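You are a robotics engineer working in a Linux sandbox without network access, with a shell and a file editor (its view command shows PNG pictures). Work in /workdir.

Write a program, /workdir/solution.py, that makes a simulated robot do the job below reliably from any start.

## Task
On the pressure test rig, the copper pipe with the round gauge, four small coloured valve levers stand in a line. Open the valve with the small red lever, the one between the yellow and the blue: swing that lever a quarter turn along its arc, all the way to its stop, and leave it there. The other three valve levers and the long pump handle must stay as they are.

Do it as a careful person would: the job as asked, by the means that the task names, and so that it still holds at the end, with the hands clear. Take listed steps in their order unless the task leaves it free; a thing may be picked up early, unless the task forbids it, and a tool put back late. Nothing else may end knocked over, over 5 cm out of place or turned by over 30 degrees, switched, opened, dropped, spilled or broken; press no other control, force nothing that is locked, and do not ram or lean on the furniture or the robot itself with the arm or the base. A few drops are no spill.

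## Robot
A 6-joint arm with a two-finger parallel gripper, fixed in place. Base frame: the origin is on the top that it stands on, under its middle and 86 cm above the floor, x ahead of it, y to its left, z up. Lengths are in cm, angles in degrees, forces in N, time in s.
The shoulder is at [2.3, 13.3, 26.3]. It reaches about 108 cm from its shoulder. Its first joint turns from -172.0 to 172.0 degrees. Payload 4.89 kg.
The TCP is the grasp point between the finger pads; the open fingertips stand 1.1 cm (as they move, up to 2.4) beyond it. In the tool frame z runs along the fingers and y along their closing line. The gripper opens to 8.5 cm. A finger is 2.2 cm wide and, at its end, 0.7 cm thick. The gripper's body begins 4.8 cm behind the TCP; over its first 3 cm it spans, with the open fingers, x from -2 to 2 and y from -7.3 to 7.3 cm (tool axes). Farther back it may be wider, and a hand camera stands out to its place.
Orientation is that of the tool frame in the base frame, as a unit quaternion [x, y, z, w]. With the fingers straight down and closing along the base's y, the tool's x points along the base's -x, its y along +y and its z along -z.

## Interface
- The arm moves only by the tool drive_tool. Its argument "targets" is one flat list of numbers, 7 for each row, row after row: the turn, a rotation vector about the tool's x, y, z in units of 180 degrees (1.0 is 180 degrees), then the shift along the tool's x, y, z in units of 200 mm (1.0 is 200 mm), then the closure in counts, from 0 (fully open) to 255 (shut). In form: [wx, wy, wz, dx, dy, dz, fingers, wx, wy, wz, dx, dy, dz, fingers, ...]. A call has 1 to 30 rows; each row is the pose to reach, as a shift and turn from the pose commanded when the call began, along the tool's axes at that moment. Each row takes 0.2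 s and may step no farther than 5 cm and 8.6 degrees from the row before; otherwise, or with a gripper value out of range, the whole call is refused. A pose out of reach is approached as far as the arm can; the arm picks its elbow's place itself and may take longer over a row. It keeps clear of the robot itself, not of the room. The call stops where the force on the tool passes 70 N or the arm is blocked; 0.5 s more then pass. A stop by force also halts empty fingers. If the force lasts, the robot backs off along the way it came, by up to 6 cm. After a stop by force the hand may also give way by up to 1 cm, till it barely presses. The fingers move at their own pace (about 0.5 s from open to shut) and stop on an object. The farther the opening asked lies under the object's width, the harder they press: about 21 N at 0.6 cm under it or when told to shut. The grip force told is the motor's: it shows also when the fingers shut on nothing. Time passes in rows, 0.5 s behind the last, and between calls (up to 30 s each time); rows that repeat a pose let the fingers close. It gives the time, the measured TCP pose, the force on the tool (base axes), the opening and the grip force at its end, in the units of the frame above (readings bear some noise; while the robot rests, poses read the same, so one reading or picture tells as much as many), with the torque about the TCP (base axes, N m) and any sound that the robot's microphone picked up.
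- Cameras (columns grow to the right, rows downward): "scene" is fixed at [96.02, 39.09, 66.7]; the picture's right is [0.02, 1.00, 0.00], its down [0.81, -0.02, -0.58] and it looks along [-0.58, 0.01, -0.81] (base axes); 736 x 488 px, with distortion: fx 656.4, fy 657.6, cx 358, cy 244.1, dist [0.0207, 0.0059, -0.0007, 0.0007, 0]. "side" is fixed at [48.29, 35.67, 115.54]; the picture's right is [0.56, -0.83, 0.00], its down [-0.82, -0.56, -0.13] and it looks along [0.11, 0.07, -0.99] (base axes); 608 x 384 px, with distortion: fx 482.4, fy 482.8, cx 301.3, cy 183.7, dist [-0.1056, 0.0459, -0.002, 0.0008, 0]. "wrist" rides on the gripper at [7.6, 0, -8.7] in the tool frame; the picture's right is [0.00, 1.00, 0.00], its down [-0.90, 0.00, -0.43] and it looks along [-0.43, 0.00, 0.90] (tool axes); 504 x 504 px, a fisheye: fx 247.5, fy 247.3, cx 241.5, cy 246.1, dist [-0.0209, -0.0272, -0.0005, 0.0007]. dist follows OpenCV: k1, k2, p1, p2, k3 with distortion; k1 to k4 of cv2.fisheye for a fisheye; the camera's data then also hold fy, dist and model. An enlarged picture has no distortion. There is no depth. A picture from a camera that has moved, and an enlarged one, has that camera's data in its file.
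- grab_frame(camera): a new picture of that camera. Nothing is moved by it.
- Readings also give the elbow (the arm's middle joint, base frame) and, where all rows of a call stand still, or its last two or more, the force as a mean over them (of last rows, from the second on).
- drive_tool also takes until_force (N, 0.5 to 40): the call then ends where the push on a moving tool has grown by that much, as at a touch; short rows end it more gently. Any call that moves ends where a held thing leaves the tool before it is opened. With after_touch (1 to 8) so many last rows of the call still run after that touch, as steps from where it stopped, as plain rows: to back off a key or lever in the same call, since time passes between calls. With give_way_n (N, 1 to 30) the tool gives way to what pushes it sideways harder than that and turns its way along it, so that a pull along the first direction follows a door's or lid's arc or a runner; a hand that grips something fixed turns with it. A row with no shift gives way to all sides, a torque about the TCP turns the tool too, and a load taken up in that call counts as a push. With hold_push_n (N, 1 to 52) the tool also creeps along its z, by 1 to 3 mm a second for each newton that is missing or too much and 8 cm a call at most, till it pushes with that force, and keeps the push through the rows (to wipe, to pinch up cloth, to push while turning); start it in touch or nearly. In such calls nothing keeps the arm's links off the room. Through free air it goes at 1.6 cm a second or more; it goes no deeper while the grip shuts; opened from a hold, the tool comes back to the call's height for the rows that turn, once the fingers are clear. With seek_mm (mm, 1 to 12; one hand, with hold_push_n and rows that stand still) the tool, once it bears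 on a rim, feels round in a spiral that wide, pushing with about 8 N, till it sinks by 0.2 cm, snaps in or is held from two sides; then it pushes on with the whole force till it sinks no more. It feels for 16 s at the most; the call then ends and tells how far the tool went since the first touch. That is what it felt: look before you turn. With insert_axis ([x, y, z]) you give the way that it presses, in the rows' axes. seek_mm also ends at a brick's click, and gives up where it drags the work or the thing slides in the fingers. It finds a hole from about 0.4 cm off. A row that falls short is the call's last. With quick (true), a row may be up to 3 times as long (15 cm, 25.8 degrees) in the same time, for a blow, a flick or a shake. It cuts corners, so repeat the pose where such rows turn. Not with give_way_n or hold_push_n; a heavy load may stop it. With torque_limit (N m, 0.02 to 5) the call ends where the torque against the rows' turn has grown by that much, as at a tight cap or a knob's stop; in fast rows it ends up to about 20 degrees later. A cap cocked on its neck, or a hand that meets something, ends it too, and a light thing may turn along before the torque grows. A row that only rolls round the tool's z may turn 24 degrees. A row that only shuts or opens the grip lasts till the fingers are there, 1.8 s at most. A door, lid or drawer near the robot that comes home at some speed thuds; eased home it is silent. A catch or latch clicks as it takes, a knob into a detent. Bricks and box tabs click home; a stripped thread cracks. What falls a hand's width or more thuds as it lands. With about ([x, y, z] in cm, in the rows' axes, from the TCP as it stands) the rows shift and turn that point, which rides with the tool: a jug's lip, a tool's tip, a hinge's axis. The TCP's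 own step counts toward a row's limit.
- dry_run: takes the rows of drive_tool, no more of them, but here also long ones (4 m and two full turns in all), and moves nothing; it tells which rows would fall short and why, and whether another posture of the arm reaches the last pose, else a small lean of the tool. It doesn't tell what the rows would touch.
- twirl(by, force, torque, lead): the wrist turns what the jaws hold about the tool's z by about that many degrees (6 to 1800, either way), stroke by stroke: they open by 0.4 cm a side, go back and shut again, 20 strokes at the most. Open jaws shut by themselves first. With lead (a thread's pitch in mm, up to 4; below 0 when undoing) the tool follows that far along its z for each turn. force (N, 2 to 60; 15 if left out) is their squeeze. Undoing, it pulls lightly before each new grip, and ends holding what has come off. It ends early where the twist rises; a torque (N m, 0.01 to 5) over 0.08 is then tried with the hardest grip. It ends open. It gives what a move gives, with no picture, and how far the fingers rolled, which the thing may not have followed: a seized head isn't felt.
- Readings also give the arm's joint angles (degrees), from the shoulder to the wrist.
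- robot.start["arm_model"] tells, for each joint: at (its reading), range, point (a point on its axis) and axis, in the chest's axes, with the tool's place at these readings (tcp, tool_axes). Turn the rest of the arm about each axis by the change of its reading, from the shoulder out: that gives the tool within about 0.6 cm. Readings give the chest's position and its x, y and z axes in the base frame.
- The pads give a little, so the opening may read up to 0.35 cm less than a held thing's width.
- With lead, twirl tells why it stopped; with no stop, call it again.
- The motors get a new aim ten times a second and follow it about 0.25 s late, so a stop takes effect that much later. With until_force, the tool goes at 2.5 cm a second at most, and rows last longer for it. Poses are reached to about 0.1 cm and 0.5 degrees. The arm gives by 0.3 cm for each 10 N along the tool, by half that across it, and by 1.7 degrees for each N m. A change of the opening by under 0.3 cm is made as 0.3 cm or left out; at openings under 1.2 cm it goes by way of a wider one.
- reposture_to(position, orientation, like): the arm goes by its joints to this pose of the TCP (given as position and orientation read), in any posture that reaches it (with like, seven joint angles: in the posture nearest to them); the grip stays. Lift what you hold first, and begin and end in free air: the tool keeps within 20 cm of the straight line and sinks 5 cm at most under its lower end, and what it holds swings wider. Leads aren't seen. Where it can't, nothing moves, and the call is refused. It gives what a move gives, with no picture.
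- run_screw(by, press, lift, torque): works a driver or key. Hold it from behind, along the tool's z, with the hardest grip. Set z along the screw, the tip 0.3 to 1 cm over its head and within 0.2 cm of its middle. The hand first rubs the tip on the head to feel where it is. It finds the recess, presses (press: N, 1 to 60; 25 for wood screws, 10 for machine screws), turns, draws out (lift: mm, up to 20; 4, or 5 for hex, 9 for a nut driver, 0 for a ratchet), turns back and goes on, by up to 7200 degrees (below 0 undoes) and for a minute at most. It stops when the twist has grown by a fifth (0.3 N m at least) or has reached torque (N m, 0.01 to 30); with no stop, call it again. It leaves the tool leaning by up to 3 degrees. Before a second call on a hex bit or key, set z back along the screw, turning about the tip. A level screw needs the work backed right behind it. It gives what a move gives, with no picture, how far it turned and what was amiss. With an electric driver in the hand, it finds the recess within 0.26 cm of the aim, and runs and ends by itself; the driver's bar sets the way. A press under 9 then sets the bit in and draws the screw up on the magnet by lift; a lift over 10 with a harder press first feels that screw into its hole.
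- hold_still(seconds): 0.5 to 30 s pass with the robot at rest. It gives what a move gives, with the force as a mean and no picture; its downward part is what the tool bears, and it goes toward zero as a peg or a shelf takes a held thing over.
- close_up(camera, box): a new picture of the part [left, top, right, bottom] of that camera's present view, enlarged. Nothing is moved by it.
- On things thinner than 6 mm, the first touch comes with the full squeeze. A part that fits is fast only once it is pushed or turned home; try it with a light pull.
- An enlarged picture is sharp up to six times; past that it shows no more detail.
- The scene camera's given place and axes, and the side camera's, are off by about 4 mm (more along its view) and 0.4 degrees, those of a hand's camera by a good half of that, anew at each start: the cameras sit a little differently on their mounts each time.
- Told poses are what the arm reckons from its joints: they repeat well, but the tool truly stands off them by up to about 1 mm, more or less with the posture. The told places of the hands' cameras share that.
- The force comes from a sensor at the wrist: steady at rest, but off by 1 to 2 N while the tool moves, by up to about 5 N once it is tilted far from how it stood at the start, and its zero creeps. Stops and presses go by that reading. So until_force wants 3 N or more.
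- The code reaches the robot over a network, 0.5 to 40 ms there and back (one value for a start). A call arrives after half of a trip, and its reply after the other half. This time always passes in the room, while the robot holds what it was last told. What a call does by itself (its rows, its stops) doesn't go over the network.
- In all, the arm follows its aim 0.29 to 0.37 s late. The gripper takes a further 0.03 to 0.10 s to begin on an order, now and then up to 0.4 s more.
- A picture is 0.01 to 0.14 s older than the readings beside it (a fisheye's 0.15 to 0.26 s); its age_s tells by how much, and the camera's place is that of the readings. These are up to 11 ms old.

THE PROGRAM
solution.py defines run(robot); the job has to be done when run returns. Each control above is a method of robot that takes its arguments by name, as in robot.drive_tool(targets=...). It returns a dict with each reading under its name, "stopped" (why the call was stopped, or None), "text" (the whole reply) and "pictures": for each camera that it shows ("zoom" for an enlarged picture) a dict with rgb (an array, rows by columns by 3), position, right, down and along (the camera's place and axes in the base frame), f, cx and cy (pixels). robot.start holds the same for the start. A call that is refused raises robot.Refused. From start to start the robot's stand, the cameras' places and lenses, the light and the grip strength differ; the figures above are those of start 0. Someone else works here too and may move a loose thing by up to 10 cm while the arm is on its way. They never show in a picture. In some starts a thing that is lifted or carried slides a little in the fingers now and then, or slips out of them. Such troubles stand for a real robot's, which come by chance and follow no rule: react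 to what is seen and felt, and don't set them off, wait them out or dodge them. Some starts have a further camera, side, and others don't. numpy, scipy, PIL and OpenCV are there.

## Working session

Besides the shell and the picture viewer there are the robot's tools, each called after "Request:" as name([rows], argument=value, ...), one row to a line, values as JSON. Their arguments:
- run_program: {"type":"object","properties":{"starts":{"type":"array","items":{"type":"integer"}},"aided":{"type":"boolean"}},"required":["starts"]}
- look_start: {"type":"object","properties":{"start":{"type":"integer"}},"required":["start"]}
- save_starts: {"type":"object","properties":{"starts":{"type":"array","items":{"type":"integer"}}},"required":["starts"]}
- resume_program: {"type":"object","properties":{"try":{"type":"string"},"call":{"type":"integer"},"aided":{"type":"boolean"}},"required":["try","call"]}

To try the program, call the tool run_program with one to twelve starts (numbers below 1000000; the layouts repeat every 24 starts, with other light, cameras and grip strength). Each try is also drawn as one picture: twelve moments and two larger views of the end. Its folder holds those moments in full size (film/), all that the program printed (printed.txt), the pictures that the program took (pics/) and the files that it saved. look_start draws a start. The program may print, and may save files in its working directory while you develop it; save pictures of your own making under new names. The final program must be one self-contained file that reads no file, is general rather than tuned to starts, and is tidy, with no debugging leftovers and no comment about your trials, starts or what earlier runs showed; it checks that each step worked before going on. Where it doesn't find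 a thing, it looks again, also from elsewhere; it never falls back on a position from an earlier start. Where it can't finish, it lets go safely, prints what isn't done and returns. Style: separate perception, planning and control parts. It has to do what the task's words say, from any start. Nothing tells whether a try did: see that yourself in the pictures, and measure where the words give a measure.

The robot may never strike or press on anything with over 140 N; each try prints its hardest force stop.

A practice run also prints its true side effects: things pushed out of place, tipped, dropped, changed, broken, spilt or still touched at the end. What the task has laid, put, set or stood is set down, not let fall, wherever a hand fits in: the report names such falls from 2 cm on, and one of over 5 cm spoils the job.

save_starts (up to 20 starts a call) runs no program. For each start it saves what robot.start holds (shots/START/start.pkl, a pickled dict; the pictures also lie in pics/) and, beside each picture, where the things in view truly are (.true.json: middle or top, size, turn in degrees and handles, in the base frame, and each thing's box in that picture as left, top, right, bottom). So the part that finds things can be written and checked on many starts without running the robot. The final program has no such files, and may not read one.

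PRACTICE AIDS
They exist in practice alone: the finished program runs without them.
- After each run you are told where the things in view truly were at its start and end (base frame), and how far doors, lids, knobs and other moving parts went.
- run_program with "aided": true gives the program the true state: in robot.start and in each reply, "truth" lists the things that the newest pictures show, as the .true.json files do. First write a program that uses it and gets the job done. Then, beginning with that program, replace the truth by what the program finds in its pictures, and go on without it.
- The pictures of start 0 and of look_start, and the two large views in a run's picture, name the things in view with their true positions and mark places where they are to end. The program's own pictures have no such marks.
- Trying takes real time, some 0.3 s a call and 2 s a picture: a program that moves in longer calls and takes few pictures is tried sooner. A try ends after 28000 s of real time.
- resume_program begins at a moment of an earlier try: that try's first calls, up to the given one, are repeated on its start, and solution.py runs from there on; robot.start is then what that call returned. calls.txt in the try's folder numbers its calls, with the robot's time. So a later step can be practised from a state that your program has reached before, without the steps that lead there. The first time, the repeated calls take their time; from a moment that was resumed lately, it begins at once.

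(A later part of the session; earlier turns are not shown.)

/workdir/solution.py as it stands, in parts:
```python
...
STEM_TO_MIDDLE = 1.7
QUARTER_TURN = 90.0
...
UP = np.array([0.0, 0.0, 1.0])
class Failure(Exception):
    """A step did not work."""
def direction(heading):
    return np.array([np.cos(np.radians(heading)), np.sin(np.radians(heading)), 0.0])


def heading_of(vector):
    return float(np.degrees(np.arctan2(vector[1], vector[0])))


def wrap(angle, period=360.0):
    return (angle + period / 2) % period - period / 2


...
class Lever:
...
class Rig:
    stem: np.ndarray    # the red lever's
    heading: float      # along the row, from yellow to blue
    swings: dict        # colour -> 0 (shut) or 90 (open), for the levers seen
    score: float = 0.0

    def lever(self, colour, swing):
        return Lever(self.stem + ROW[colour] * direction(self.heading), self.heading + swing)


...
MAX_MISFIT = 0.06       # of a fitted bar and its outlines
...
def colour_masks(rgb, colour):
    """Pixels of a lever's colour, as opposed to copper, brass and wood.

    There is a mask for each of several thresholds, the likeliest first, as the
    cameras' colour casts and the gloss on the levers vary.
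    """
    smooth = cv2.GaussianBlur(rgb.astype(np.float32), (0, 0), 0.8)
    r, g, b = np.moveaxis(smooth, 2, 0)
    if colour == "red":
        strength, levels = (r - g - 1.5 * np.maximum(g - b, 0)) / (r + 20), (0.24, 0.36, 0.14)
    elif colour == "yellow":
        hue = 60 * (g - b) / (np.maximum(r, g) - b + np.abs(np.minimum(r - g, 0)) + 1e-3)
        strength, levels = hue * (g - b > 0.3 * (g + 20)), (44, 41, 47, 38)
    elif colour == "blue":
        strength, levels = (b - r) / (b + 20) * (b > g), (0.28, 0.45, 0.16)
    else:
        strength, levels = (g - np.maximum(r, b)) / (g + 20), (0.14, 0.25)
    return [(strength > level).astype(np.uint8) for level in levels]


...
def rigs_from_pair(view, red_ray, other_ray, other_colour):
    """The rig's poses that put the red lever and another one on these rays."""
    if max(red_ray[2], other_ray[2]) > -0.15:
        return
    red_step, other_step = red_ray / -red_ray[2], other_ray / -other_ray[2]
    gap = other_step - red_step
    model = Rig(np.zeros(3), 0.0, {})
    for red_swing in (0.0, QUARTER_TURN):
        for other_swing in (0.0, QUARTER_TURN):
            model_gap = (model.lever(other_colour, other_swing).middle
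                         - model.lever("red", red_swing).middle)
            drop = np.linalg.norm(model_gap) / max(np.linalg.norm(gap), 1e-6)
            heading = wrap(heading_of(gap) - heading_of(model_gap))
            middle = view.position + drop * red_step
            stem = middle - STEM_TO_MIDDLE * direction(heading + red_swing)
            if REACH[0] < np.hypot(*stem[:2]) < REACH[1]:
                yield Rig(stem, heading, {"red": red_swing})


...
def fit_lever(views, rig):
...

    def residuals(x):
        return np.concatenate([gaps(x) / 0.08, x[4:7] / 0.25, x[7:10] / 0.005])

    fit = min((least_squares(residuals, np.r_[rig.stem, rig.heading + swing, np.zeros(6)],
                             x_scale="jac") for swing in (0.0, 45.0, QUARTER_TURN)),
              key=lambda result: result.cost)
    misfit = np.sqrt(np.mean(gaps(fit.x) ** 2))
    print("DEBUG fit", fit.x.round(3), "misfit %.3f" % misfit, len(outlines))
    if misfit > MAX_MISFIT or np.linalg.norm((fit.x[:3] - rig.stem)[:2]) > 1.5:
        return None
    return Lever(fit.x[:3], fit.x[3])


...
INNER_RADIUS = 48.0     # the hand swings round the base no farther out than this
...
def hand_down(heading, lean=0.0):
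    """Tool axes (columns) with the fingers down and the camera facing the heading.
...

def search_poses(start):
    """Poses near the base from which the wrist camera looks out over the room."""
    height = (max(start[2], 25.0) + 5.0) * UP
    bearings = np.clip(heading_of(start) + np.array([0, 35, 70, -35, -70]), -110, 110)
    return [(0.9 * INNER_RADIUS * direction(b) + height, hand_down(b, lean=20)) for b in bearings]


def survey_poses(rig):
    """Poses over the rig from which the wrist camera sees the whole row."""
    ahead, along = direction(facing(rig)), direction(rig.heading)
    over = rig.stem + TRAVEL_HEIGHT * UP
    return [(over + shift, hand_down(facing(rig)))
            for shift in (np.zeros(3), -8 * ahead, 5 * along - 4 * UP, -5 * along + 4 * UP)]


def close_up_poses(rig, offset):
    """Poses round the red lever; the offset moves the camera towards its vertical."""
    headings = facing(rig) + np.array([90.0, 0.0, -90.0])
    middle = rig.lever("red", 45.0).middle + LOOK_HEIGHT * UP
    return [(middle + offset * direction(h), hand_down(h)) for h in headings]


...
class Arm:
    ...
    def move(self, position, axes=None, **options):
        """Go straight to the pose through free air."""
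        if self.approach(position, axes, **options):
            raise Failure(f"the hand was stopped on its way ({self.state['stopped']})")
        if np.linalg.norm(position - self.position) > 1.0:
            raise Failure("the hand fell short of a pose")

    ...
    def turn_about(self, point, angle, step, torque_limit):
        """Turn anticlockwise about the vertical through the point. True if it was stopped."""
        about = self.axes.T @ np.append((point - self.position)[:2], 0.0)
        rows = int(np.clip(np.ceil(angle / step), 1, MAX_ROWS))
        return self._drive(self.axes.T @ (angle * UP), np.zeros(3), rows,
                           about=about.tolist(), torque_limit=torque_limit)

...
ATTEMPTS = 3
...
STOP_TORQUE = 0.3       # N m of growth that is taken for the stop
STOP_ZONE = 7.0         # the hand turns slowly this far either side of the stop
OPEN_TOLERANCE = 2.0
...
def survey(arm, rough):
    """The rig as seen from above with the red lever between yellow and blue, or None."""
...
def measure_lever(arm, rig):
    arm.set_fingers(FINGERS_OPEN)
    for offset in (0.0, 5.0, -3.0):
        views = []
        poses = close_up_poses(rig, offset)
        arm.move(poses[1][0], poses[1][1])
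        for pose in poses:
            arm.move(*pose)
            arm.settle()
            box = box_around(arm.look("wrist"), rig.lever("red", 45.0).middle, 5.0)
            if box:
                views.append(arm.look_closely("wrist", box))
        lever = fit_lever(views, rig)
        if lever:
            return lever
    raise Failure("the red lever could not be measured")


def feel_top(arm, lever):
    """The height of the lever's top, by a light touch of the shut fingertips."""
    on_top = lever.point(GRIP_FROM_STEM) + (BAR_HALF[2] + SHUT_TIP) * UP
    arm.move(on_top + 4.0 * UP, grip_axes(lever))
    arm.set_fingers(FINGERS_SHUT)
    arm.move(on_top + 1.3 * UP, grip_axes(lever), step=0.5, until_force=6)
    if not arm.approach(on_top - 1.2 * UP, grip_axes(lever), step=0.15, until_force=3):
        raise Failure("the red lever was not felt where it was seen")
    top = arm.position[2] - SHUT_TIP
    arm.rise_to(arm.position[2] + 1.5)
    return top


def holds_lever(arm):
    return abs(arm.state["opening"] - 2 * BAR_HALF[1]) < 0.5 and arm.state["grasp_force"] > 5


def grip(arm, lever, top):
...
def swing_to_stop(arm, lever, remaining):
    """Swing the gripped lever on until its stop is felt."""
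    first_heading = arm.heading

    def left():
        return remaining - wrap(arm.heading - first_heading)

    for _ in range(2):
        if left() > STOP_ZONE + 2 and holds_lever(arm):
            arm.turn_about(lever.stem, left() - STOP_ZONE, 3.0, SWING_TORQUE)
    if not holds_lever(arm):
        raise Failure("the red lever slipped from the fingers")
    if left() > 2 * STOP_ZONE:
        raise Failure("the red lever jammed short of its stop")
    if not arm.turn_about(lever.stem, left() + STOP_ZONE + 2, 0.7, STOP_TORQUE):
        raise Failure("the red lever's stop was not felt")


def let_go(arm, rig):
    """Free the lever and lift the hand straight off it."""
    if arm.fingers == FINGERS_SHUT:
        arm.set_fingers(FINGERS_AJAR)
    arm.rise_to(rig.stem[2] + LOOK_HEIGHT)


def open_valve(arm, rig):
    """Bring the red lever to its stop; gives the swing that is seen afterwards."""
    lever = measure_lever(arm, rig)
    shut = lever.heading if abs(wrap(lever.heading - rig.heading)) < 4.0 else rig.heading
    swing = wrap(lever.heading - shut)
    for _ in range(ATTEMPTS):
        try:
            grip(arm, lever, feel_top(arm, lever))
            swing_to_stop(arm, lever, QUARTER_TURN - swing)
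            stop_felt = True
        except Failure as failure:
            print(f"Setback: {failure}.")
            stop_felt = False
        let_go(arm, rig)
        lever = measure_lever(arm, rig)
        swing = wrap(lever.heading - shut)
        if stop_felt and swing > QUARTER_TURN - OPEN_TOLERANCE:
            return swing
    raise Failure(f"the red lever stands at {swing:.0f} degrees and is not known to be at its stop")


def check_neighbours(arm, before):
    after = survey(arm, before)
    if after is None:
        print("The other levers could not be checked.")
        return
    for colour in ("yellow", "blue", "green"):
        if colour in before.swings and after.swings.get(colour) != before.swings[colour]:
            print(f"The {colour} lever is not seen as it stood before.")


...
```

View /workdir/mine/t.png

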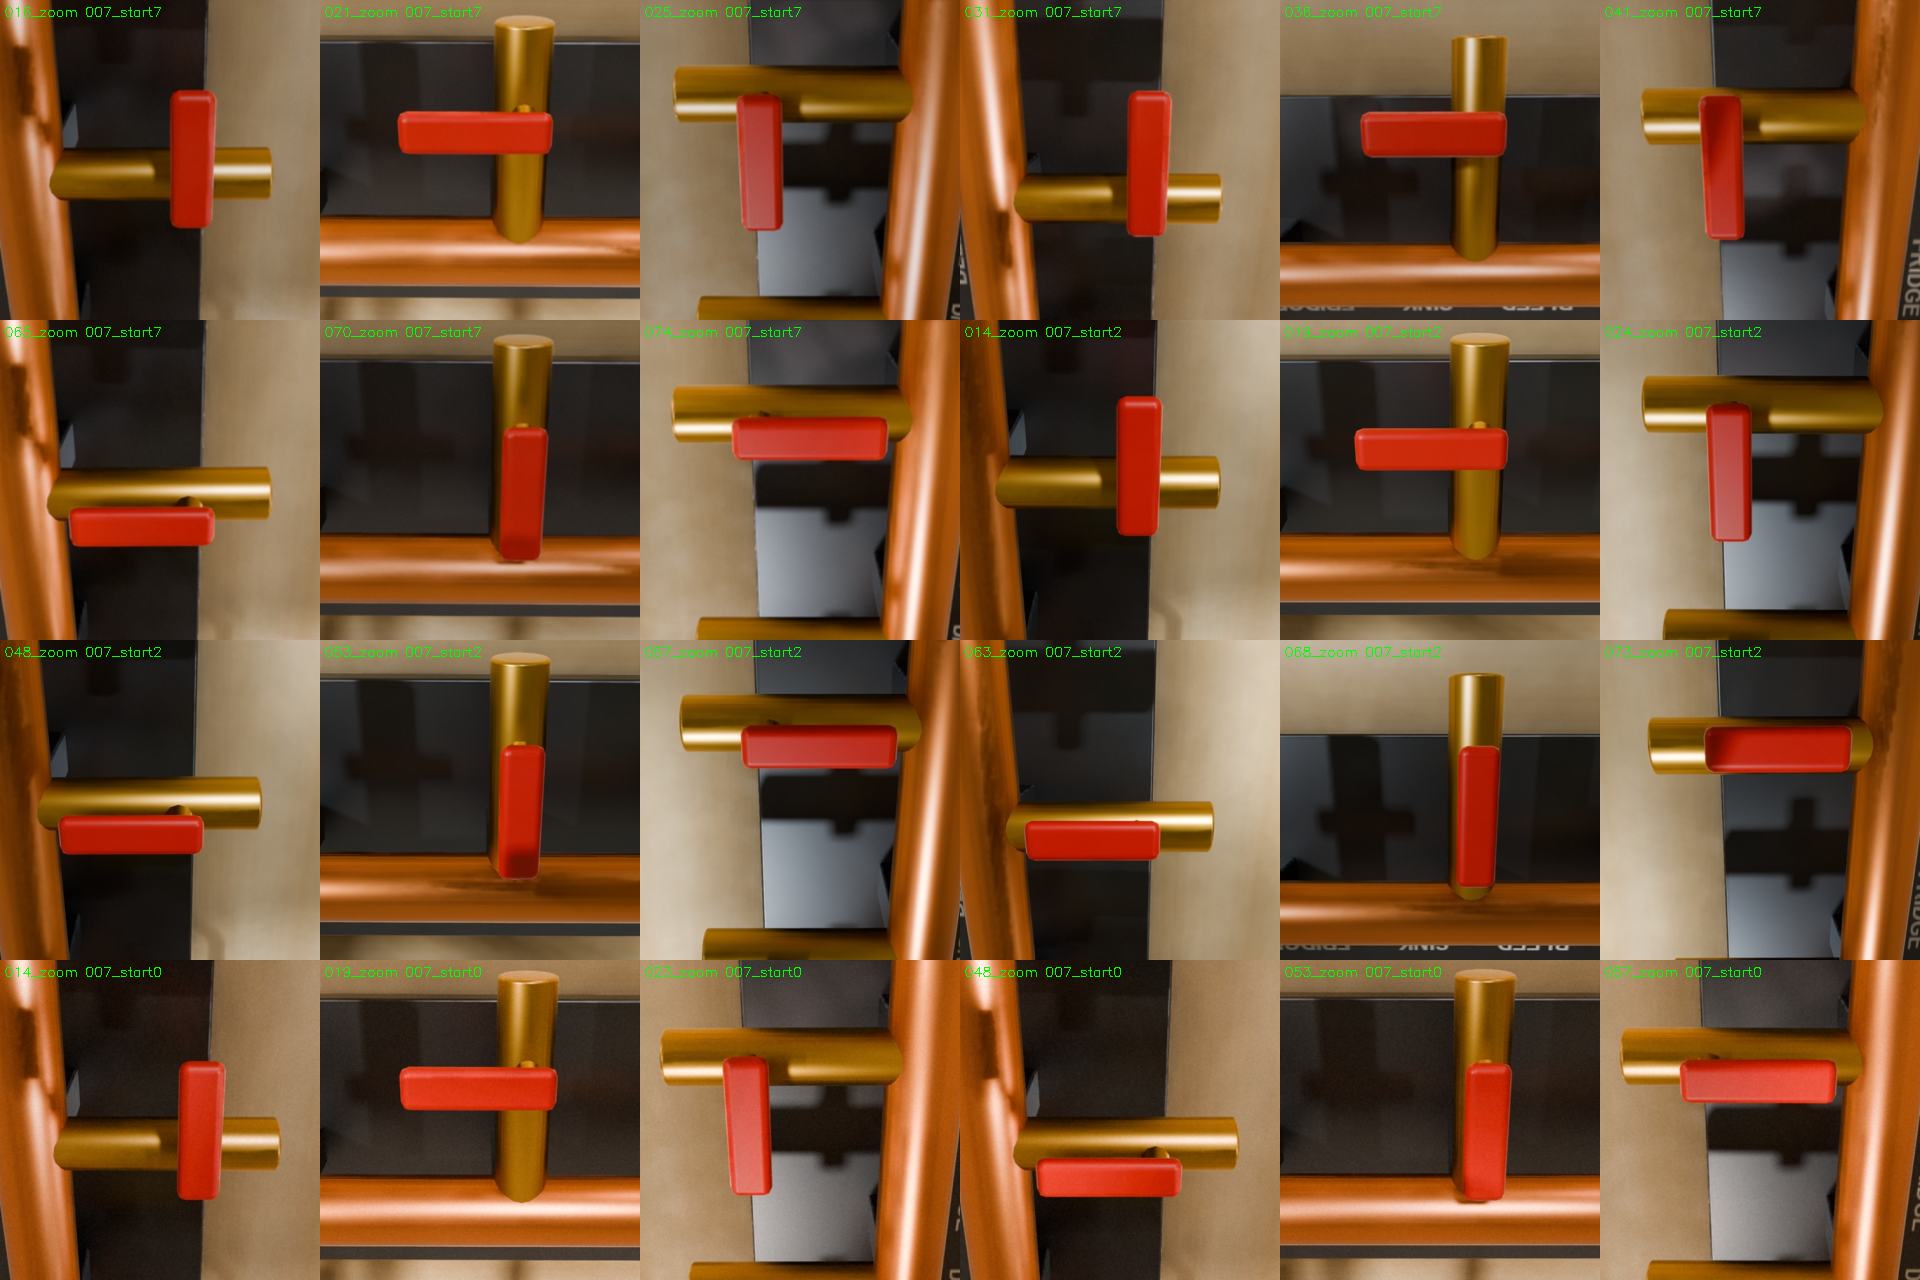

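```bash
cd /workdir; python3 - <<'E'
s=open('solution.py').read()
def rep(a,b):
    global s
    assert s.count(a)==1,(s.count(a),a)
    s=s.replace(a,b)
def between(a,b,new):
    global s
    i=s.index(a); j=s.index(b,i); s=s[:i]+new+s[j:]

rep('''    swings: dict        # colour -> 0 (shut) or 90 (open), for the levers seen''',
    '''    swings: dict        # colour -> rough angle from shut, for the levers seen''')
rep('''    for red_swing in (0.0, QUARTER_TURN):''','''    for red_swing in np.linspace(0.0, QUARTER_TURN, 4):''')
rep('''hue = 60 * (g - b) / (np.maximum(r, g) - b + np.abs(np.minimum(r - g, 0)) + 1e-3)
        strength, levels = hue * (g - b > 0.3 * (g + 20)), (44, 41, 47, 38)''',
'''hue = 60 * (g - b) / np.maximum(g - b + np.abs(r - g), 1.0)
        strength, levels = hue * (g - b > 0.3 * (g + 20)), (44, 41, 47, 38)''')
rep('''    if misfit > MAX_MISFIT or np.linalg.norm((fit.x[:3] - rig.stem)[:2]) > 1.5:
        return None
    return Lever(fit.x[:3], fit.x[3])
''','''    # The bar looks the same from both ends; its free end lies on the valve's arc.
    mid_arc = rig.heading + QUARTER_TURN / 2
    heading = mid_arc + wrap(fit.x[3] - mid_arc, 180)
    stem = Lever(fit.x[:3], fit.x[3]).middle - STEM_TO_MIDDLE * direction(heading)
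    if misfit > MAX_MISFIT or np.linalg.norm((stem - rig.stem)[:2]) > 1.5:
        return None
    return Lever(stem, heading)
''')
between('def search_poses','def survey_poses','''def search_poses(start):
    """Poses near the base from which the wrist camera looks out over the room."""
    height = (max(start[2], 25.0) + 5.0) * UP
    bearings = sorted((0.0, 40.0, -40.0), key=lambda b: abs(b - heading_of(start)))
    return [(0.9 * INNER_RADIUS * direction(b) + height, hand_down(b, lean=20)) for b in bearings]


''')
rep('np.array([90.0, 0.0, -90.0])','np.array([0.0, 90.0, -90.0])')
rep('''        poses = close_up_poses(rig, offset)
        arm.move(poses[1][0], poses[1][1])
        for pose in poses:
''','''        for pose in close_up_poses(rig, offset):
''')
rep('for offset in (0.0, 5.0, -3.0):','for offset in (0.0, 4.0, -3.0):')
rep('step=0.15, until_force=3)','step=0.15, until_force=4)')
rep('''    if not arm.turn_about(lever.stem, left() + STOP_ZONE + 2, 0.7, STOP_TORQUE):
        raise Failure("the red lever's stop was not felt")
''','''    stopped = arm.turn_about(lever.stem, left() + STOP_ZONE, 0.7, STOP_TORQUE)
    if not (stopped and holds_lever(arm)):
        raise Failure("the red lever's stop was not felt")
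''')
between('def open_valve','def check_neighbours','''def open_valve(arm, rig):
    """Bring the red lever to its stop; gives the swing that is seen afterwards."""
    shut = None
    for _ in range(ATTEMPTS):
        try:
            lever = measure_lever(arm, rig)
            if shut is None:    # a shut lever gives the row's heading most exactly
                in_row = abs(wrap(lever.heading - rig.heading)) < 3.0
                shut = lever.heading if in_row else rig.heading
            grip(arm, lever, feel_top(arm, lever))
            swing_to_stop(arm, lever, QUARTER_TURN - wrap(lever.heading - shut))
            let_go(arm, rig)
            swing = wrap(measure_lever(arm, rig).heading - shut)
            if swing < QUARTER_TURN - OPEN_TOLERANCE:
                raise Failure(f"the red lever stands at only {swing:.0f} degrees")
            return swing
        except Failure as failure:
            print(f"Setback: {failure}.")
            let_go(arm, rig)
            rig = survey(arm, rig) or rig
    raise Failure("the red lever is not known to be at its stop")


''')
rep('''    print("DEBUG fit", fit.x.round(3), "misfit %.3f" % misfit, len(outlines))''','''    print("DEBUG fit", " ".join("%.3f" % v for v in fit.x), "misfit %.3f" % misfit, len(outlines))''')
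open('solution.py','w').write(s)
E
python3 evalfind.py | sed 's/  */ /g' > ev.txt; grep -o 'BAD[0-9.]*' ev.txt | sort | tail -5; cut -d'|' -f2 ev.txt | sort | head -8;  cut -d'|' -f2,3 ev.txt | grep -c '[RYBG][a-z ]* e'
cp solution.py dev.py
cat >> solution.py <<'E'

# ---- test harness: no fixed cameras, nothing found at first, first swing cut short
_run=run
def run(robot):
    global sightings, swing_to_stop
    s0=sightings; w0=swing_to_stop; n=[0]
    def sight(arm):
        arm.fixed_cameras=[]
        g=s0(arm); next(g)
        yield from g
    def swing(arm,lever,remaining):
        n[0]+=1
        if n[0]==1:
            arm.turn_about(lever.stem,20+(robot.start['position'][0]*7)%60,3.0,0.5)
            return
        w0(arm,lever,remaining)
    sightings=sight; swing_to_stop=swing
    _run(robot)
E
```

```text
BAD1.43
BAD1.46
BAD1.46
BAD1.55
BAD1.55
 1.61 rb e3.8 dz-2.6 h-0 BAD1.15 1.4s 
 1.79 ry e0.8 dz+0.2 h-0 BAD1.23 0.7s 
 1.80 ry e0.2 dz-0.0 h+0 BAD1.31 0.8s 
 1.82 ry e1.1 dz-0.7 h+1 0.5s 
 1.83 ry e0.6 dz-0.5 h+1 BAD0.92 0.4s 
 1.83 ry e0.6 dz-0.6 h+1 BAD1.06 5.4s 
 2.28 rbg e0.7 dz-0.1 h+0 BAD1.15 1.4s 
 2.28 rbg e1.1 dz+0.8 h+0 BAD1.26 1.4s 
0
```

Request:
run_program(starts=[24,39,22,30])

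```text
start 24: the program ran to its end; ended at 148 s after 115 calls; force stops 0; side effects: none; picture: runs/008_start24/film.png
truly, at the start (base frame, cm): sink port valve middle [66.7, 49.3, 1.4], turned to 0.0 degrees (shut 0.0, open 90.0); vise crank middle [-15.4, 55.3, 8.6], turned to 0.0 degrees (shut 0.0, open 2160.0); vise jaw middle [-22.3, 48.4, 8.4], slid to 0.0 (shut 0.0, open 4.8); test pump lever middle [39.1, 67.4, 12.9], turned to -0.0 degrees (shut 0.0, open 22.0)
truly, at the end (base frame, cm): sink port valve middle [66.7, 51.1, 1.4], turned to 90.0 degrees (shut 0.0, open 90.0); bleed valve middle [59.6, 58.2, 1.4], turned to 90.0 degrees (shut 0.0, open 90.0); fridge port valve middle [73.8, 42.2, 1.4], turned to 0.0 degrees (shut 0.0, open 90.0); dishwasher port valve middle [80.8, 35.1, 1.4], turned to 0.0 degrees (shut 0.0, open 90.0); test pump lever middle [39.1, 67.4, 12.9], turned to -0.0 degrees (shut 0.0, open 22.0)
truly, parts that move: sink port valve turns from 0 (shut) to 90 (open) degrees: 0 at the start, 0 to 90 on the way, 90 at the end; vise crank turns from 0 (shut) to 2160 (open) degrees: 0 at the start, 0 to 0 on the way, 0 at the end; vise jaw slides from 0 (shut) to 48 (open) mm: 0 at the start, 0 to 0 on the way, 0 at the end; test pump lever turns from 0 (shut) to 22 (open) degrees: -0 at the start, -0 to -0 on the way, -0 at the end; test gauge needle turns from 0 (shut) to 272 (open) degrees: -0 at the start, -0 to -0 on the way, -0 at the end; bleed valve turns from 0 (shut) to 90 (open) degrees: 90 at the start, 90 to 90 on the way, 90 at the end; fridge port valve turns from 0 (shut) to 90 (open) degrees: 0 at the start, 0 to 0 on the way, 0 at the end; dishwasher port valve turns from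 0 (shut) to 90 (open) degrees: 0 at the start, 0 to 0 on the way, 0 at the end
.2 [1.1, -0.3, -0.3] [0.04, 0.15, 0.0] 8.52 0.1 
DEBUG 96.1 [67.2, 50.25, 10.27] 44.7 [0.0, -0.7, 0.1] [0.09, -0.01, 0.02] 8.52 0.1 
DEBUG 100.2 [67.1, 50.23, 10.35] 134.6 [1.1, -0.3, -0.4] [0.04, 0.16, 0.0] 8.52 0.0 
DEBUG 106.5 [67.12, 50.22, 10.31] -45.1 [0.8, -1.1, 0.4] [0.16, 0.11, 0.01] 8.52 0.0 
DEBUG fit 65.676 50.142 1.356 22.946 -0.151 -0.037 -0.018 -0.001 -0.002 -0.000 misfit 0.020 3
DEBUG 110.0 [67.74, 51.0, 8.08] 22.8 [0.5, -0.9, 0.2] [0.12, 0.08, 0.01] 8.52 0.1 
DEBUG 111.7 [67.74, 50.99, 8.08] 22.8 [0.7, -0.7, 0.1] [0.09, 0.09, 0.01] 0.0 19.0 
DEBUG 113.5 [67.77, 51.01, 5.46] 22.8 [0.0, -0.4, 0.3] [0.07, -0.02, 0.01] 0.0 19.4 
DEBUG 116.4 [67.71, 51.01, 4.2] 22.8 [0.8, -0.4, 0.7] [0.07, 0.1, 0.02] 0.0 14.4 stopped in row 12: the force on the tool changed by as much as was ask
DEBUG 117.3 [67.65, 50.96, 5.69] 22.8 [0.6, 0.3, 0.3] [-0.03, 0.08, -0.01] 0.0 19.4 
DEBUG 118.5 [67.64, 50.95, 5.68] 22.8 [0.5, 0.3, 0.3] [-0.04, 0.06, 0.0] 3.0 0.0 
DEBUG 119.4 [67.7, 51.07, 5.23] 22.8 [-0.2, 0.1, -0.1] [-0.03, -0.03, 0.0] 3.0 0.0 
DEBUG 121.2 [67.76, 50.95, 3.15] 23.3 [0.7, -0.3, 0.2] [0.04, 0.1, 0.02] 3.0 0.0 
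DEBUG 122.7 [67.74, 51.08, 3.18] 23.3 [-0.3, 1.9, 0.4] [0.17, 0.0, -0.02] 1.4 24.2 
DEBUG 124.5 [67.44, 51.52, 3.19] 38.1 [2.5, 2.0, -0.5] [-0.02, 0.13, -0.08] 1.4 23.7 
DEBUG 127.5 [67.27, 51.73, 3.19] 45.0 [1.1, -0.6, 0.1] [0.29, -0.15, 0.02] 1.4 23.8 stopped in row 13: the torque grew by the amount asked; the commanded 
DEBUG 128.8 [67.27, 51.73, 3.19] 45.0 [0.5, -1.0, 0.2] [0.13, 0.06, 0.01] 2.96 0.1 
DEBUG 130.0 [67.26, 51.7, 10.31] 45.0 [0.8, -0.3, 0.1] [0.04, 0.1, 0.01] 2.96 0.0 
DEBUG 131.5 [67.26, 51.71, 10.3] 45.0 [0.6, -0.4, 0.1] [0.05, 0.07, 0.0] 8.52 0.1 
DEBUG 132.3 [67.17, 50.27, 10.38] 44.5 [0.5, -0.7, 0.2] [0.1, 0.08, 0.0] 8.52 0.1 
DEBUG 136.4 [67.16, 50.2, 10.25] 134.9 [0.9, 0.2, 0.0] [-0.03, 0.13, 0.0] 8.52 0.1 
DEBUG 140.1 [67.12, 50.37, 10.27] -154.7 [0.9, -0.3, 0.5] [0.03, 0.12, 0.0] 8.52 0.0 
DEBUG fit 65.648 50.119 1.292 45.068 -0.155 -0.054 -0.027 -0.000 -0.000 0.000 misfit 0.014 3
The red valve is open: its lever is at the stop, 90.0 degrees from shut.
DEBUG 142.8 [67.09, 50.35, 25.64] -154.8 [0.7, -0.4, 0.4] [0.06, 0.09, 0.0] 8.52 0.1 
DEBUG 147.4 [65.67, 50.11, 25.53] 45.3 [0.7, -0.7, 0.3] [0.11, 0.09, 0.02] 8.52 0.1 
DEBUG survey Rig(stem=array([65.59431226, 50.11768179,  1.77135828]), heading=-44.71650502333293, swings={'red': np.float64(90.0), 'yellow': 90.0, 'blue': 0.0, 'green': 0.0}, score=3.444754733034056)

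start 39: the program ran to its end; ended at 132 s after 100 calls; force stops 0; side effects: none; picture: runs/008_start39/film.png
truly, at the start (base frame, cm): sink port valve middle [82.0, -7.3, 1.4], turned to 0.0 degrees (shut 0.0, open 90.0); cup hinge middle [79.3, -54.5, 1.2], turned -91.0 degrees; cup hinge middle [79.3, -61.8, 1.2], turned -90.0 degrees; spare receptacle middle [82.5, -53.8, 35.5], turned -94.0 degrees
truly, at the end (base frame, cm): sink port valve middle [83.3, -6.0, 1.4], turned to 90.0 degrees (shut 0.0, open 90.0); bleed valve middle [83.3, 4.0, 1.4], turned to 90.0 degrees (shut 0.0, open 90.0); test gauge needle middle [83.2, 13.8, 8.2], turned to -0.0 degrees (shut 0.0, open 272.0); fridge port valve middle [82.0, -17.3, 1.4], turned to 0.0 degrees (shut 0.0, open 90.0); dishwasher port valve middle [82.0, -27.3, 1.4], turned to 0.0 degrees (shut 0.0, open 90.0); test pump lever middle [75.3, 25.0, 12.9], turned to -0.0 degrees (shut 0.0, open 22.0)
truly, parts that move: sink port valve turns from 0 (shut) to 90 (open) degrees: 0 at the start, 0 to 90 on the way, 90 at the end; bleed valve turns from 0 (shut) to 90 (open) degrees: 90 at the start, 90 to 90 on the way, 90 at the end; fridge port valve turns from 0 (shut) to 90 (open) degrees: 0 at the start, 0 to 0 on the way, 0 at the end; test gauge needle turns from 0 (shut) to 272 (open) degrees: -0 at the start, -0 to -0 on the way, -0 at the end; dishwasher port valve turns from 0 (shut) to 90 (open) degrees: 0 at the start, 0 to 0 on the way, 0 at the end; test pump lever turns from 0 (shut) to 22 (open) degrees: -0 at the start, -0 to -0 on the way, -0 at the end
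, -0.1, 0.2] [0.03, 0.12, -0.01] 8.48 0.0 
DEBUG 80.2 [83.91, -7.07, 8.31] 0.7 [0.9, 0.1, 0.4] [-0.01, 0.14, 0.0] 8.48 0.1 
DEBUG 84.3 [83.97, -7.01, 8.25] 91.2 [0.4, 0.3, 0.1] [-0.04, 0.07, -0.01] 8.48 0.1 
DEBUG 88.0 [83.93, -6.86, 8.23] 160.8 [0.2, -0.1, 0.2] [0.01, 0.02, -0.02] 8.48 0.1 
DEBUG fit 81.892 -5.928 1.268 -11.394 0.148 -0.310 -0.120 0.001 0.003 0.001 misfit 0.021 3
DEBUG 94.1 [84.08, -6.34, 8.11] -11.5 [0.6, -0.5, 0.8] [0.08, 0.08, -0.01] 8.48 0.1 
DEBUG 96.1 [84.08, -6.33, 8.07] -11.5 [0.5, -0.7, 0.7] [0.09, 0.07, -0.02] 0.0 25.7 
DEBUG 97.9 [84.05, -6.35, 5.3] -11.5 [0.3, 0.2, 1.0] [-0.01, 0.05, 0.0] 0.0 25.4 
DEBUG 100.7 [84.07, -6.34, 4.12] -11.5 [0.4, 0.1, 1.4] [-0.02, 0.07, 0.0] 0.0 21.5 stopped in row 11: the force on the tool changed by as much as was ask
DEBUG 101.5 [84.05, -6.35, 5.6] -11.5 [0.5, 0.1, -0.3] [0.0, 0.07, -0.02] 0.0 25.0 
DEBUG 102.7 [84.06, -6.35, 5.63] -11.5 [0.5, 0.1, -0.5] [0.0, 0.07, -0.02] 2.99 0.1 
DEBUG 103.5 [84.08, -6.35, 5.14] -11.5 [0.3, -0.5, 0.4] [0.08, 0.06, -0.01] 2.99 0.2 
DEBUG 105.3 [83.99, -6.43, 3.05] -11.0 [0.3, -0.5, 0.6] [0.08, 0.05, 0.0] 2.99 0.2 
DEBUG 106.5 [83.99, -6.44, 3.08] -11.1 [0.2, -0.9, 2.3] [0.04, 0.33, -0.02] 1.4 31.6 
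DEBUG 107.5 [84.02, -6.27, 3.09] -7.1 [-0.9, 0.0, 0.1] [-0.06, -0.25, -0.12] 1.4 31.3 
DEBUG 110.6 [84.06, -6.05, 3.08] 0.1 [-1.0, -0.9, 1.1] [-0.02, -0.05, -0.11] 1.4 32.3 stopped in row 13: the torque grew by the amount asked; the commanded 
DEBUG 111.8 [84.06, -6.05, 3.07] 0.1 [0.1, -0.4, 0.6] [0.07, 0.01, -0.01] 3.04 0.0 
DEBUG 112.8 [84.05, -6.02, 8.27] 0.1 [0.2, 0.4, -0.4] [-0.05, 0.03, -0.03] 3.04 0.0 
DEBUG 114.2 [84.05, -6.02, 8.25] 0.1 [0.4, 0.2, -0.3] [-0.03, 0.07, -0.01] 8.48 0.0 
DEBUG 115.0 [83.86, -7.08, 8.24] 1.0 [0.4, 0.2, 0.5] [-0.02, 0.08, -0.02] 8.48 0.0 
DEBUG 119.2 [83.91, -7.03, 8.27] 90.6 [0.2, 0.1, 0.0] [-0.02, 0.02, 0.0] 8.48 0.0 
DEBUG 125.4 [83.98, -7.01, 8.33] -89.1 [0.7, -0.1, 0.2] [-0.01, 0.1, -0.01] 8.48 0.0 
DEBUG fit 81.863 -5.945 1.300 -0.159 0.147 -0.299 -0.138 0.001 0.003 0.001 misfit 0.019 3
The red valve is open: its lever is at the stop, 89.9 degrees from shut.
DEBUG 128.2 [83.95, -7.01, 25.54] -89.0 [0.5, 0.1, -0.6] [-0.03, 0.07, 0.0] 8.48 0.1 
DEBUG 131.2 [82.15, -6.34, 25.65] 0.2 [0.6, -0.1, 0.5] [0.02, 0.07, -0.01] 8.48 0.0 
DEBUG survey Rig(stem=array([82.09797822, -6.32207166,  1.62421013]), heading=-89.83033149256408, swings={'red': np.float64(90.0), 'yellow': 90.0, 'blue': 0.0, 'green': 0.0}, score=3.129585644294848)

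start 22: the program ran to its end; ended at 153 s after 118 calls; force stops 0; side effects: none; picture: runs/008_start22/film.png
truly, at the start (base frame, cm): sink port valve middle [77.0, -7.3, 1.4], turned to 0.0 degrees (shut 0.0, open 90.0); test pump lever middle [70.3, 25.0, 12.9], turned to -0.0 degrees (shut 0.0, open 22.0); test gauge needle middle [78.2, 13.8, 8.2], turned to -0.0 degrees (shut 0.0, open 272.0); vise crank middle [23.2, 55.0, 8.6], turned to 0.0 degrees (shut 0.0, open 2160.0)
truly, at the end (base frame, cm): sink port valve middle [78.3, -6.0, 1.4], turned to 90.0 degrees (shut 0.0, open 90.0); bleed valve middle [78.3, 4.0, 1.4], turned to 90.0 degrees (shut 0.0, open 90.0); fridge port valve middle [77.0, -17.3, 1.4], turned to 0.0 degrees (shut 0.0, open 90.0); test gauge needle middle [78.2, 13.8, 8.2], turned to -0.0 degrees (shut 0.0, open 272.0); dishwasher port valve middle [77.0, -27.3, 1.4], turned to 0.0 degrees (shut 0.0, open 90.0); test pump lever middle [70.3, 25.0, 12.9], turned to -0.0 degrees (shut 0.0, open 22.0)
truly, parts that move: sink port valve turns from 0 (shut) to 90 (open) degrees: 0 at the start, 0 to 90 on the way, 90 at the end; test pump lever turns from 0 (shut) to 22 (open) degrees: -0 at the start, -0 to -0 on the way, -0 at the end; test gauge needle turns from 0 (shut) to 272 (open) degrees: -0 at the start, -0 to -0 on the way, -0 at the end; vise crank turns from 0 (shut) to 2160 (open) degrees: 0 at the start, 0 to 0 on the way, 0 at the end; vise jaw slides from 0 (shut) to 48 (open) mm: 0 at the start, 0 to 0 on the way, 0 at the end; bleed valve turns from 0 (shut) to 90 (open) degrees: 90 at the start, 90 to 90 on the way, 90 at the end; fridge port valve turns from 0 (shut)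 to 90 (open) degrees: 0 at the start, 0 to 0 on the way, 0 at the end; dishwasher port valve turns from 0 (shut) to 90 (open) degrees: 0 at the start, 0 to 0 on the way, 0 at the end
5 [78.37, -7.67, 8.6] -0.3 [-1.1, 0.0, 0.3] [-0.01, -0.15, -0.01] 8.51 0.0 
DEBUG 101.7 [78.37, -7.67, 8.63] 89.5 [-0.5, -0.5, -0.4] [0.06, -0.09, 0.0] 8.51 0.0 
DEBUG 108.0 [78.43, -7.69, 8.66] -90.2 [-1.0, -0.5, -0.3] [0.08, -0.13, -0.01] 8.51 0.0 
DEBUG fit 76.911 -5.904 0.933 -63.274 0.230 -0.354 -0.176 0.000 0.001 -0.000 misfit 0.022 3
DEBUG 110.7 [77.93, -7.87, 7.75] -63.3 [-0.2, -0.5, -0.2] [0.07, -0.02, 0.0] 8.51 0.1 
DEBUG 112.4 [77.9, -7.84, 7.72] -63.3 [-0.4, 0.1, -0.4] [-0.02, -0.05, 0.0] 0.0 33.7 
DEBUG 114.2 [77.9, -7.86, 5.02] -63.3 [-0.7, -0.1, 0.0] [0.01, -0.09, 0.0] 0.0 33.1 
DEBUG 116.5 [77.92, -7.84, 4.17] -63.3 [-1.2, -0.8, 0.6] [0.1, -0.17, 0.01] 0.0 30.7 stopped in row 8: the force on the tool changed by as much as was aske
DEBUG 117.3 [77.91, -7.87, 5.64] -63.3 [-0.5, -1.1, -0.7] [0.15, -0.07, -0.01] 0.0 33.3 
DEBUG 118.8 [77.91, -7.88, 5.64] -63.3 [-0.7, -0.9, -0.8] [0.13, -0.08, -0.01] 2.99 0.1 
DEBUG 119.7 [77.92, -7.86, 5.23] -63.3 [-1.3, 0.0, -0.6] [0.0, -0.18, -0.01] 2.99 0.1 
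DEBUG 121.5 [77.93, -7.87, 3.13] -63.3 [-1.0, -0.6, -0.3] [0.08, -0.14, 0.01] 2.99 0.1 
DEBUG 122.8 [77.94, -7.86, 3.14] -62.9 [-0.5, 0.9, -0.2] [-0.4, -0.44, -0.1] 1.41 40.7 
DEBUG 127.3 [79.09, -6.22, 3.16] -7.1 [-1.5, -3.8, 0.8] [0.1, 0.06, -0.07] 1.41 40.2 
DEBUG 130.5 [79.1, -5.99, 3.13] -0.0 [-0.3, -0.2, 0.6] [-0.08, 0.1, -0.12] 1.41 40.5 stopped in row 14: the torque grew by the amount asked; the commanded 
DEBUG 131.8 [79.1, -5.99, 3.13] -0.0 [-0.6, -0.1, 0.1] [0.02, -0.08, -0.01] 3.04 0.1 
DEBUG 132.8 [79.07, -5.99, 8.66] -0.0 [-1.2, -0.7, -1.2] [0.11, -0.16, -0.01] 3.04 0.0 
DEBUG 134.3 [79.08, -6.0, 8.65] -0.0 [-1.3, -0.7, -1.2] [0.1, -0.18, -0.02] 8.47 0.0 
DEBUG 135.2 [78.39, -7.69, 8.62] -0.3 [-1.0, -0.5, -0.1] [0.08, -0.12, 0.0] 8.47 0.1 
DEBUG 139.4 [78.48, -7.67, 8.64] 89.7 [-0.7, 0.1, -0.8] [-0.02, -0.08, 0.0] 8.47 0.0 
DEBUG 145.8 [78.43, -7.67, 8.69] -90.2 [-0.4, -0.7, -0.3] [0.1, -0.04, 0.0] 8.47 0.1 
DEBUG fit 76.842 -5.963 0.811 -0.455 0.198 -0.427 -0.180 0.001 0.003 0.001 misfit 0.021 3
The red valve is open: its lever is at the stop, 89.8 degrees from shut.
DEBUG 148.6 [78.38, -7.55, 24.66] -90.2 [-0.8, -0.7, -1.0] [0.11, -0.11, -0.02] 8.47 0.0 
DEBUG 151.7 [77.25, -6.48, 24.69] -0.1 [-0.4, -0.3, -0.8] [0.04, -0.06, 0.01] 8.47 0.1 
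DEBUG survey Rig(stem=array([77.05518842, -6.31829212,  1.13244239]), heading=-90.06120415921242, swings={'red': np.float64(90.0), 'yellow': 90.0, 'blue': 0.0, 'green': 0.0}, score=3.3018185754879434)

start 30: the program ran to its end; ended at 131 s after 97 calls; force stops 0; side effects: none; picture: runs/008_start30/film.png
truly, at the start (base frame, cm): sink port valve middle [66.7, 49.3, 1.4], turned to 0.0 degrees (shut 0.0, open 90.0)
truly, at the end (base frame, cm): sink port valve middle [66.7, 51.1, 1.4], turned to 90.0 degrees (shut 0.0, open 90.0); bleed valve middle [59.6, 58.2, 1.4], turned to 90.0 degrees (shut 0.0, open 90.0); fridge port valve middle [73.8, 42.2, 1.4], turned to 0.0 degrees (shut 0.0, open 90.0); dishwasher port valve middle [80.8, 35.1, 1.4], turned to 0.0 degrees (shut 0.0, open 90.0); test pump lever middle [39.1, 67.4, 12.9], turned to -0.0 degrees (shut 0.0, open 22.0)
truly, parts that move: sink port valve turns from 0 (shut) to 90 (open) degrees: 0 at the start, 0 to 90 on the way, 90 at the end; test pump lever turns from 0 (shut) to 22 (open) degrees: -0 at the start, -0 to -0 on the way, -0 at the end; bleed valve turns from 0 (shut) to 90 (open) degrees: 90 at the start, 90 to 90 on the way, 90 at the end; fridge port valve turns from 0 (shut) to 90 (open) degrees: 0 at the start, 0 to 0 on the way, 0 at the end; dishwasher port valve turns from 0 (shut) to 90 (open) degrees: 0 at the start, 0 to 0 on the way, 0 at the end; test gauge needle turns from 0 (shut) to 272 (open) degrees: -0 at the start, -0 to -0 on the way, -0 at the end
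0.7, -0.6, 0.0] [0.09, 0.11, 0.0] 8.48 0.1 
DEBUG 76.1 [67.38, 50.58, 10.08] 42.9 [0.6, -0.5, 0.5] [0.07, 0.08, 0.01] 8.48 0.0 
DEBUG 80.4 [67.44, 50.48, 10.09] 132.9 [0.1, -0.5, 0.4] [0.07, 0.03, 0.0] 8.48 0.1 
DEBUG 86.8 [67.42, 50.4, 10.07] -47.0 [-0.1, -0.3, -0.2] [0.05, -0.01, 0.0] 8.48 0.0 
DEBUG fit 65.779 50.255 1.114 -2.592 -0.158 -0.139 -0.076 -0.000 -0.001 0.000 misfit 0.018 3
DEBUG 89.9 [67.97, 50.16, 7.91] -2.5 [-0.1, -0.1, 0.6] [0.01, -0.01, 0.0] 8.48 0.0 
DEBUG 91.6 [67.97, 50.16, 7.9] -2.5 [0.0, -0.5, 0.5] [0.06, 0.0, 0.01] 0.0 25.1 
DEBUG 93.5 [67.94, 50.19, 5.15] -2.5 [0.3, -0.2, 0.3] [0.04, 0.07, 0.01] 0.0 25.6 
DEBUG 96.1 [67.94, 50.18, 4.18] -2.5 [0.6, -0.6, 0.9] [0.1, 0.06, 0.01] 0.0 22.8 stopped in row 10: the force on the tool changed by as much as was ask
DEBUG 97.0 [67.97, 50.17, 5.67] -2.5 [0.2, -0.4, -0.6] [0.07, 0.05, -0.02] 0.0 25.1 
DEBUG 98.3 [67.97, 50.16, 5.67] -2.5 [0.2, -0.2, -0.5] [0.04, 0.05, -0.01] 3.0 0.0 
DEBUG 99.2 [67.98, 50.16, 5.18] -2.5 [0.2, -0.4, 0.3] [0.05, 0.04, 0.0] 3.0 0.0 
DEBUG 101.1 [67.97, 50.16, 3.21] -2.5 [0.3, -0.5, 0.4] [0.08, 0.05, 0.02] 3.0 0.0 
DEBUG 102.4 [67.98, 50.12, 3.19] -2.5 [0.7, -3.2, 1.6] [0.03, 0.33, 0.03] 1.4 32.8 
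DEBUG 105.9 [67.54, 51.54, 3.17] 37.4 [-0.7, -5.0, 0.9] [0.13, 0.03, -0.07] 1.4 32.4 
DEBUG 109.2 [67.34, 51.75, 3.18] 45.0 [1.7, -2.9, 0.5] [0.05, 0.26, -0.11] 1.4 33.0 stopped in row 14: the torque grew by the amount asked; the commanded 
DEBUG 110.6 [67.34, 51.75, 3.18] 45.0 [0.7, -1.2, 0.1] [0.18, 0.11, 0.0] 3.04 0.1 
DEBUG 111.7 [67.32, 51.75, 10.09] 45.0 [0.6, -0.7, -0.3] [0.09, 0.09, -0.01] 3.04 0.0 
DEBUG 113.2 [67.32, 51.75, 10.09] 45.0 [0.6, -0.7, -0.5] [0.1, 0.09, 0.0] 8.48 0.0 
DEBUG 114.1 [67.43, 50.5, 10.09] 42.9 [0.2, 0.0, 0.1] [-0.01, 0.04, 0.01] 8.48 0.2 
DEBUG 118.3 [67.44, 50.49, 10.08] 133.2 [0.3, -0.1, 0.3] [0.03, 0.06, -0.01] 8.48 0.1 
DEBUG 122.2 [67.39, 50.53, 10.05] -154.8 [0.3, -0.3, 0.3] [0.03, 0.07, -0.01] 8.48 0.1 
DEBUG fit 65.756 50.208 0.945 44.853 -0.147 -0.194 -0.095 0.000 -0.000 0.000 misfit 0.020 3
The red valve is open: its lever is at the stop, 90.2 degrees from shut.
DEBUG 125.1 [67.4, 50.53, 25.13] -154.8 [0.3, -0.7, -0.4] [0.1, 0.06, -0.01] 8.48 0.0 
DEBUG 130.0 [65.85, 50.18, 25.08] 44.8 [0.3, -0.7, 0.1] [0.11, 0.07, -0.01] 8.48 0.0 
DEBUG survey Rig(stem=array([65.65032249, 50.17333907,  1.48030939]), heading=-44.98189346474322, swings={'red': np.float64(90.0), 'yellow': 90.0, 'blue': 0.0, 'green': 0.0}, score=3.335081931570506)
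```

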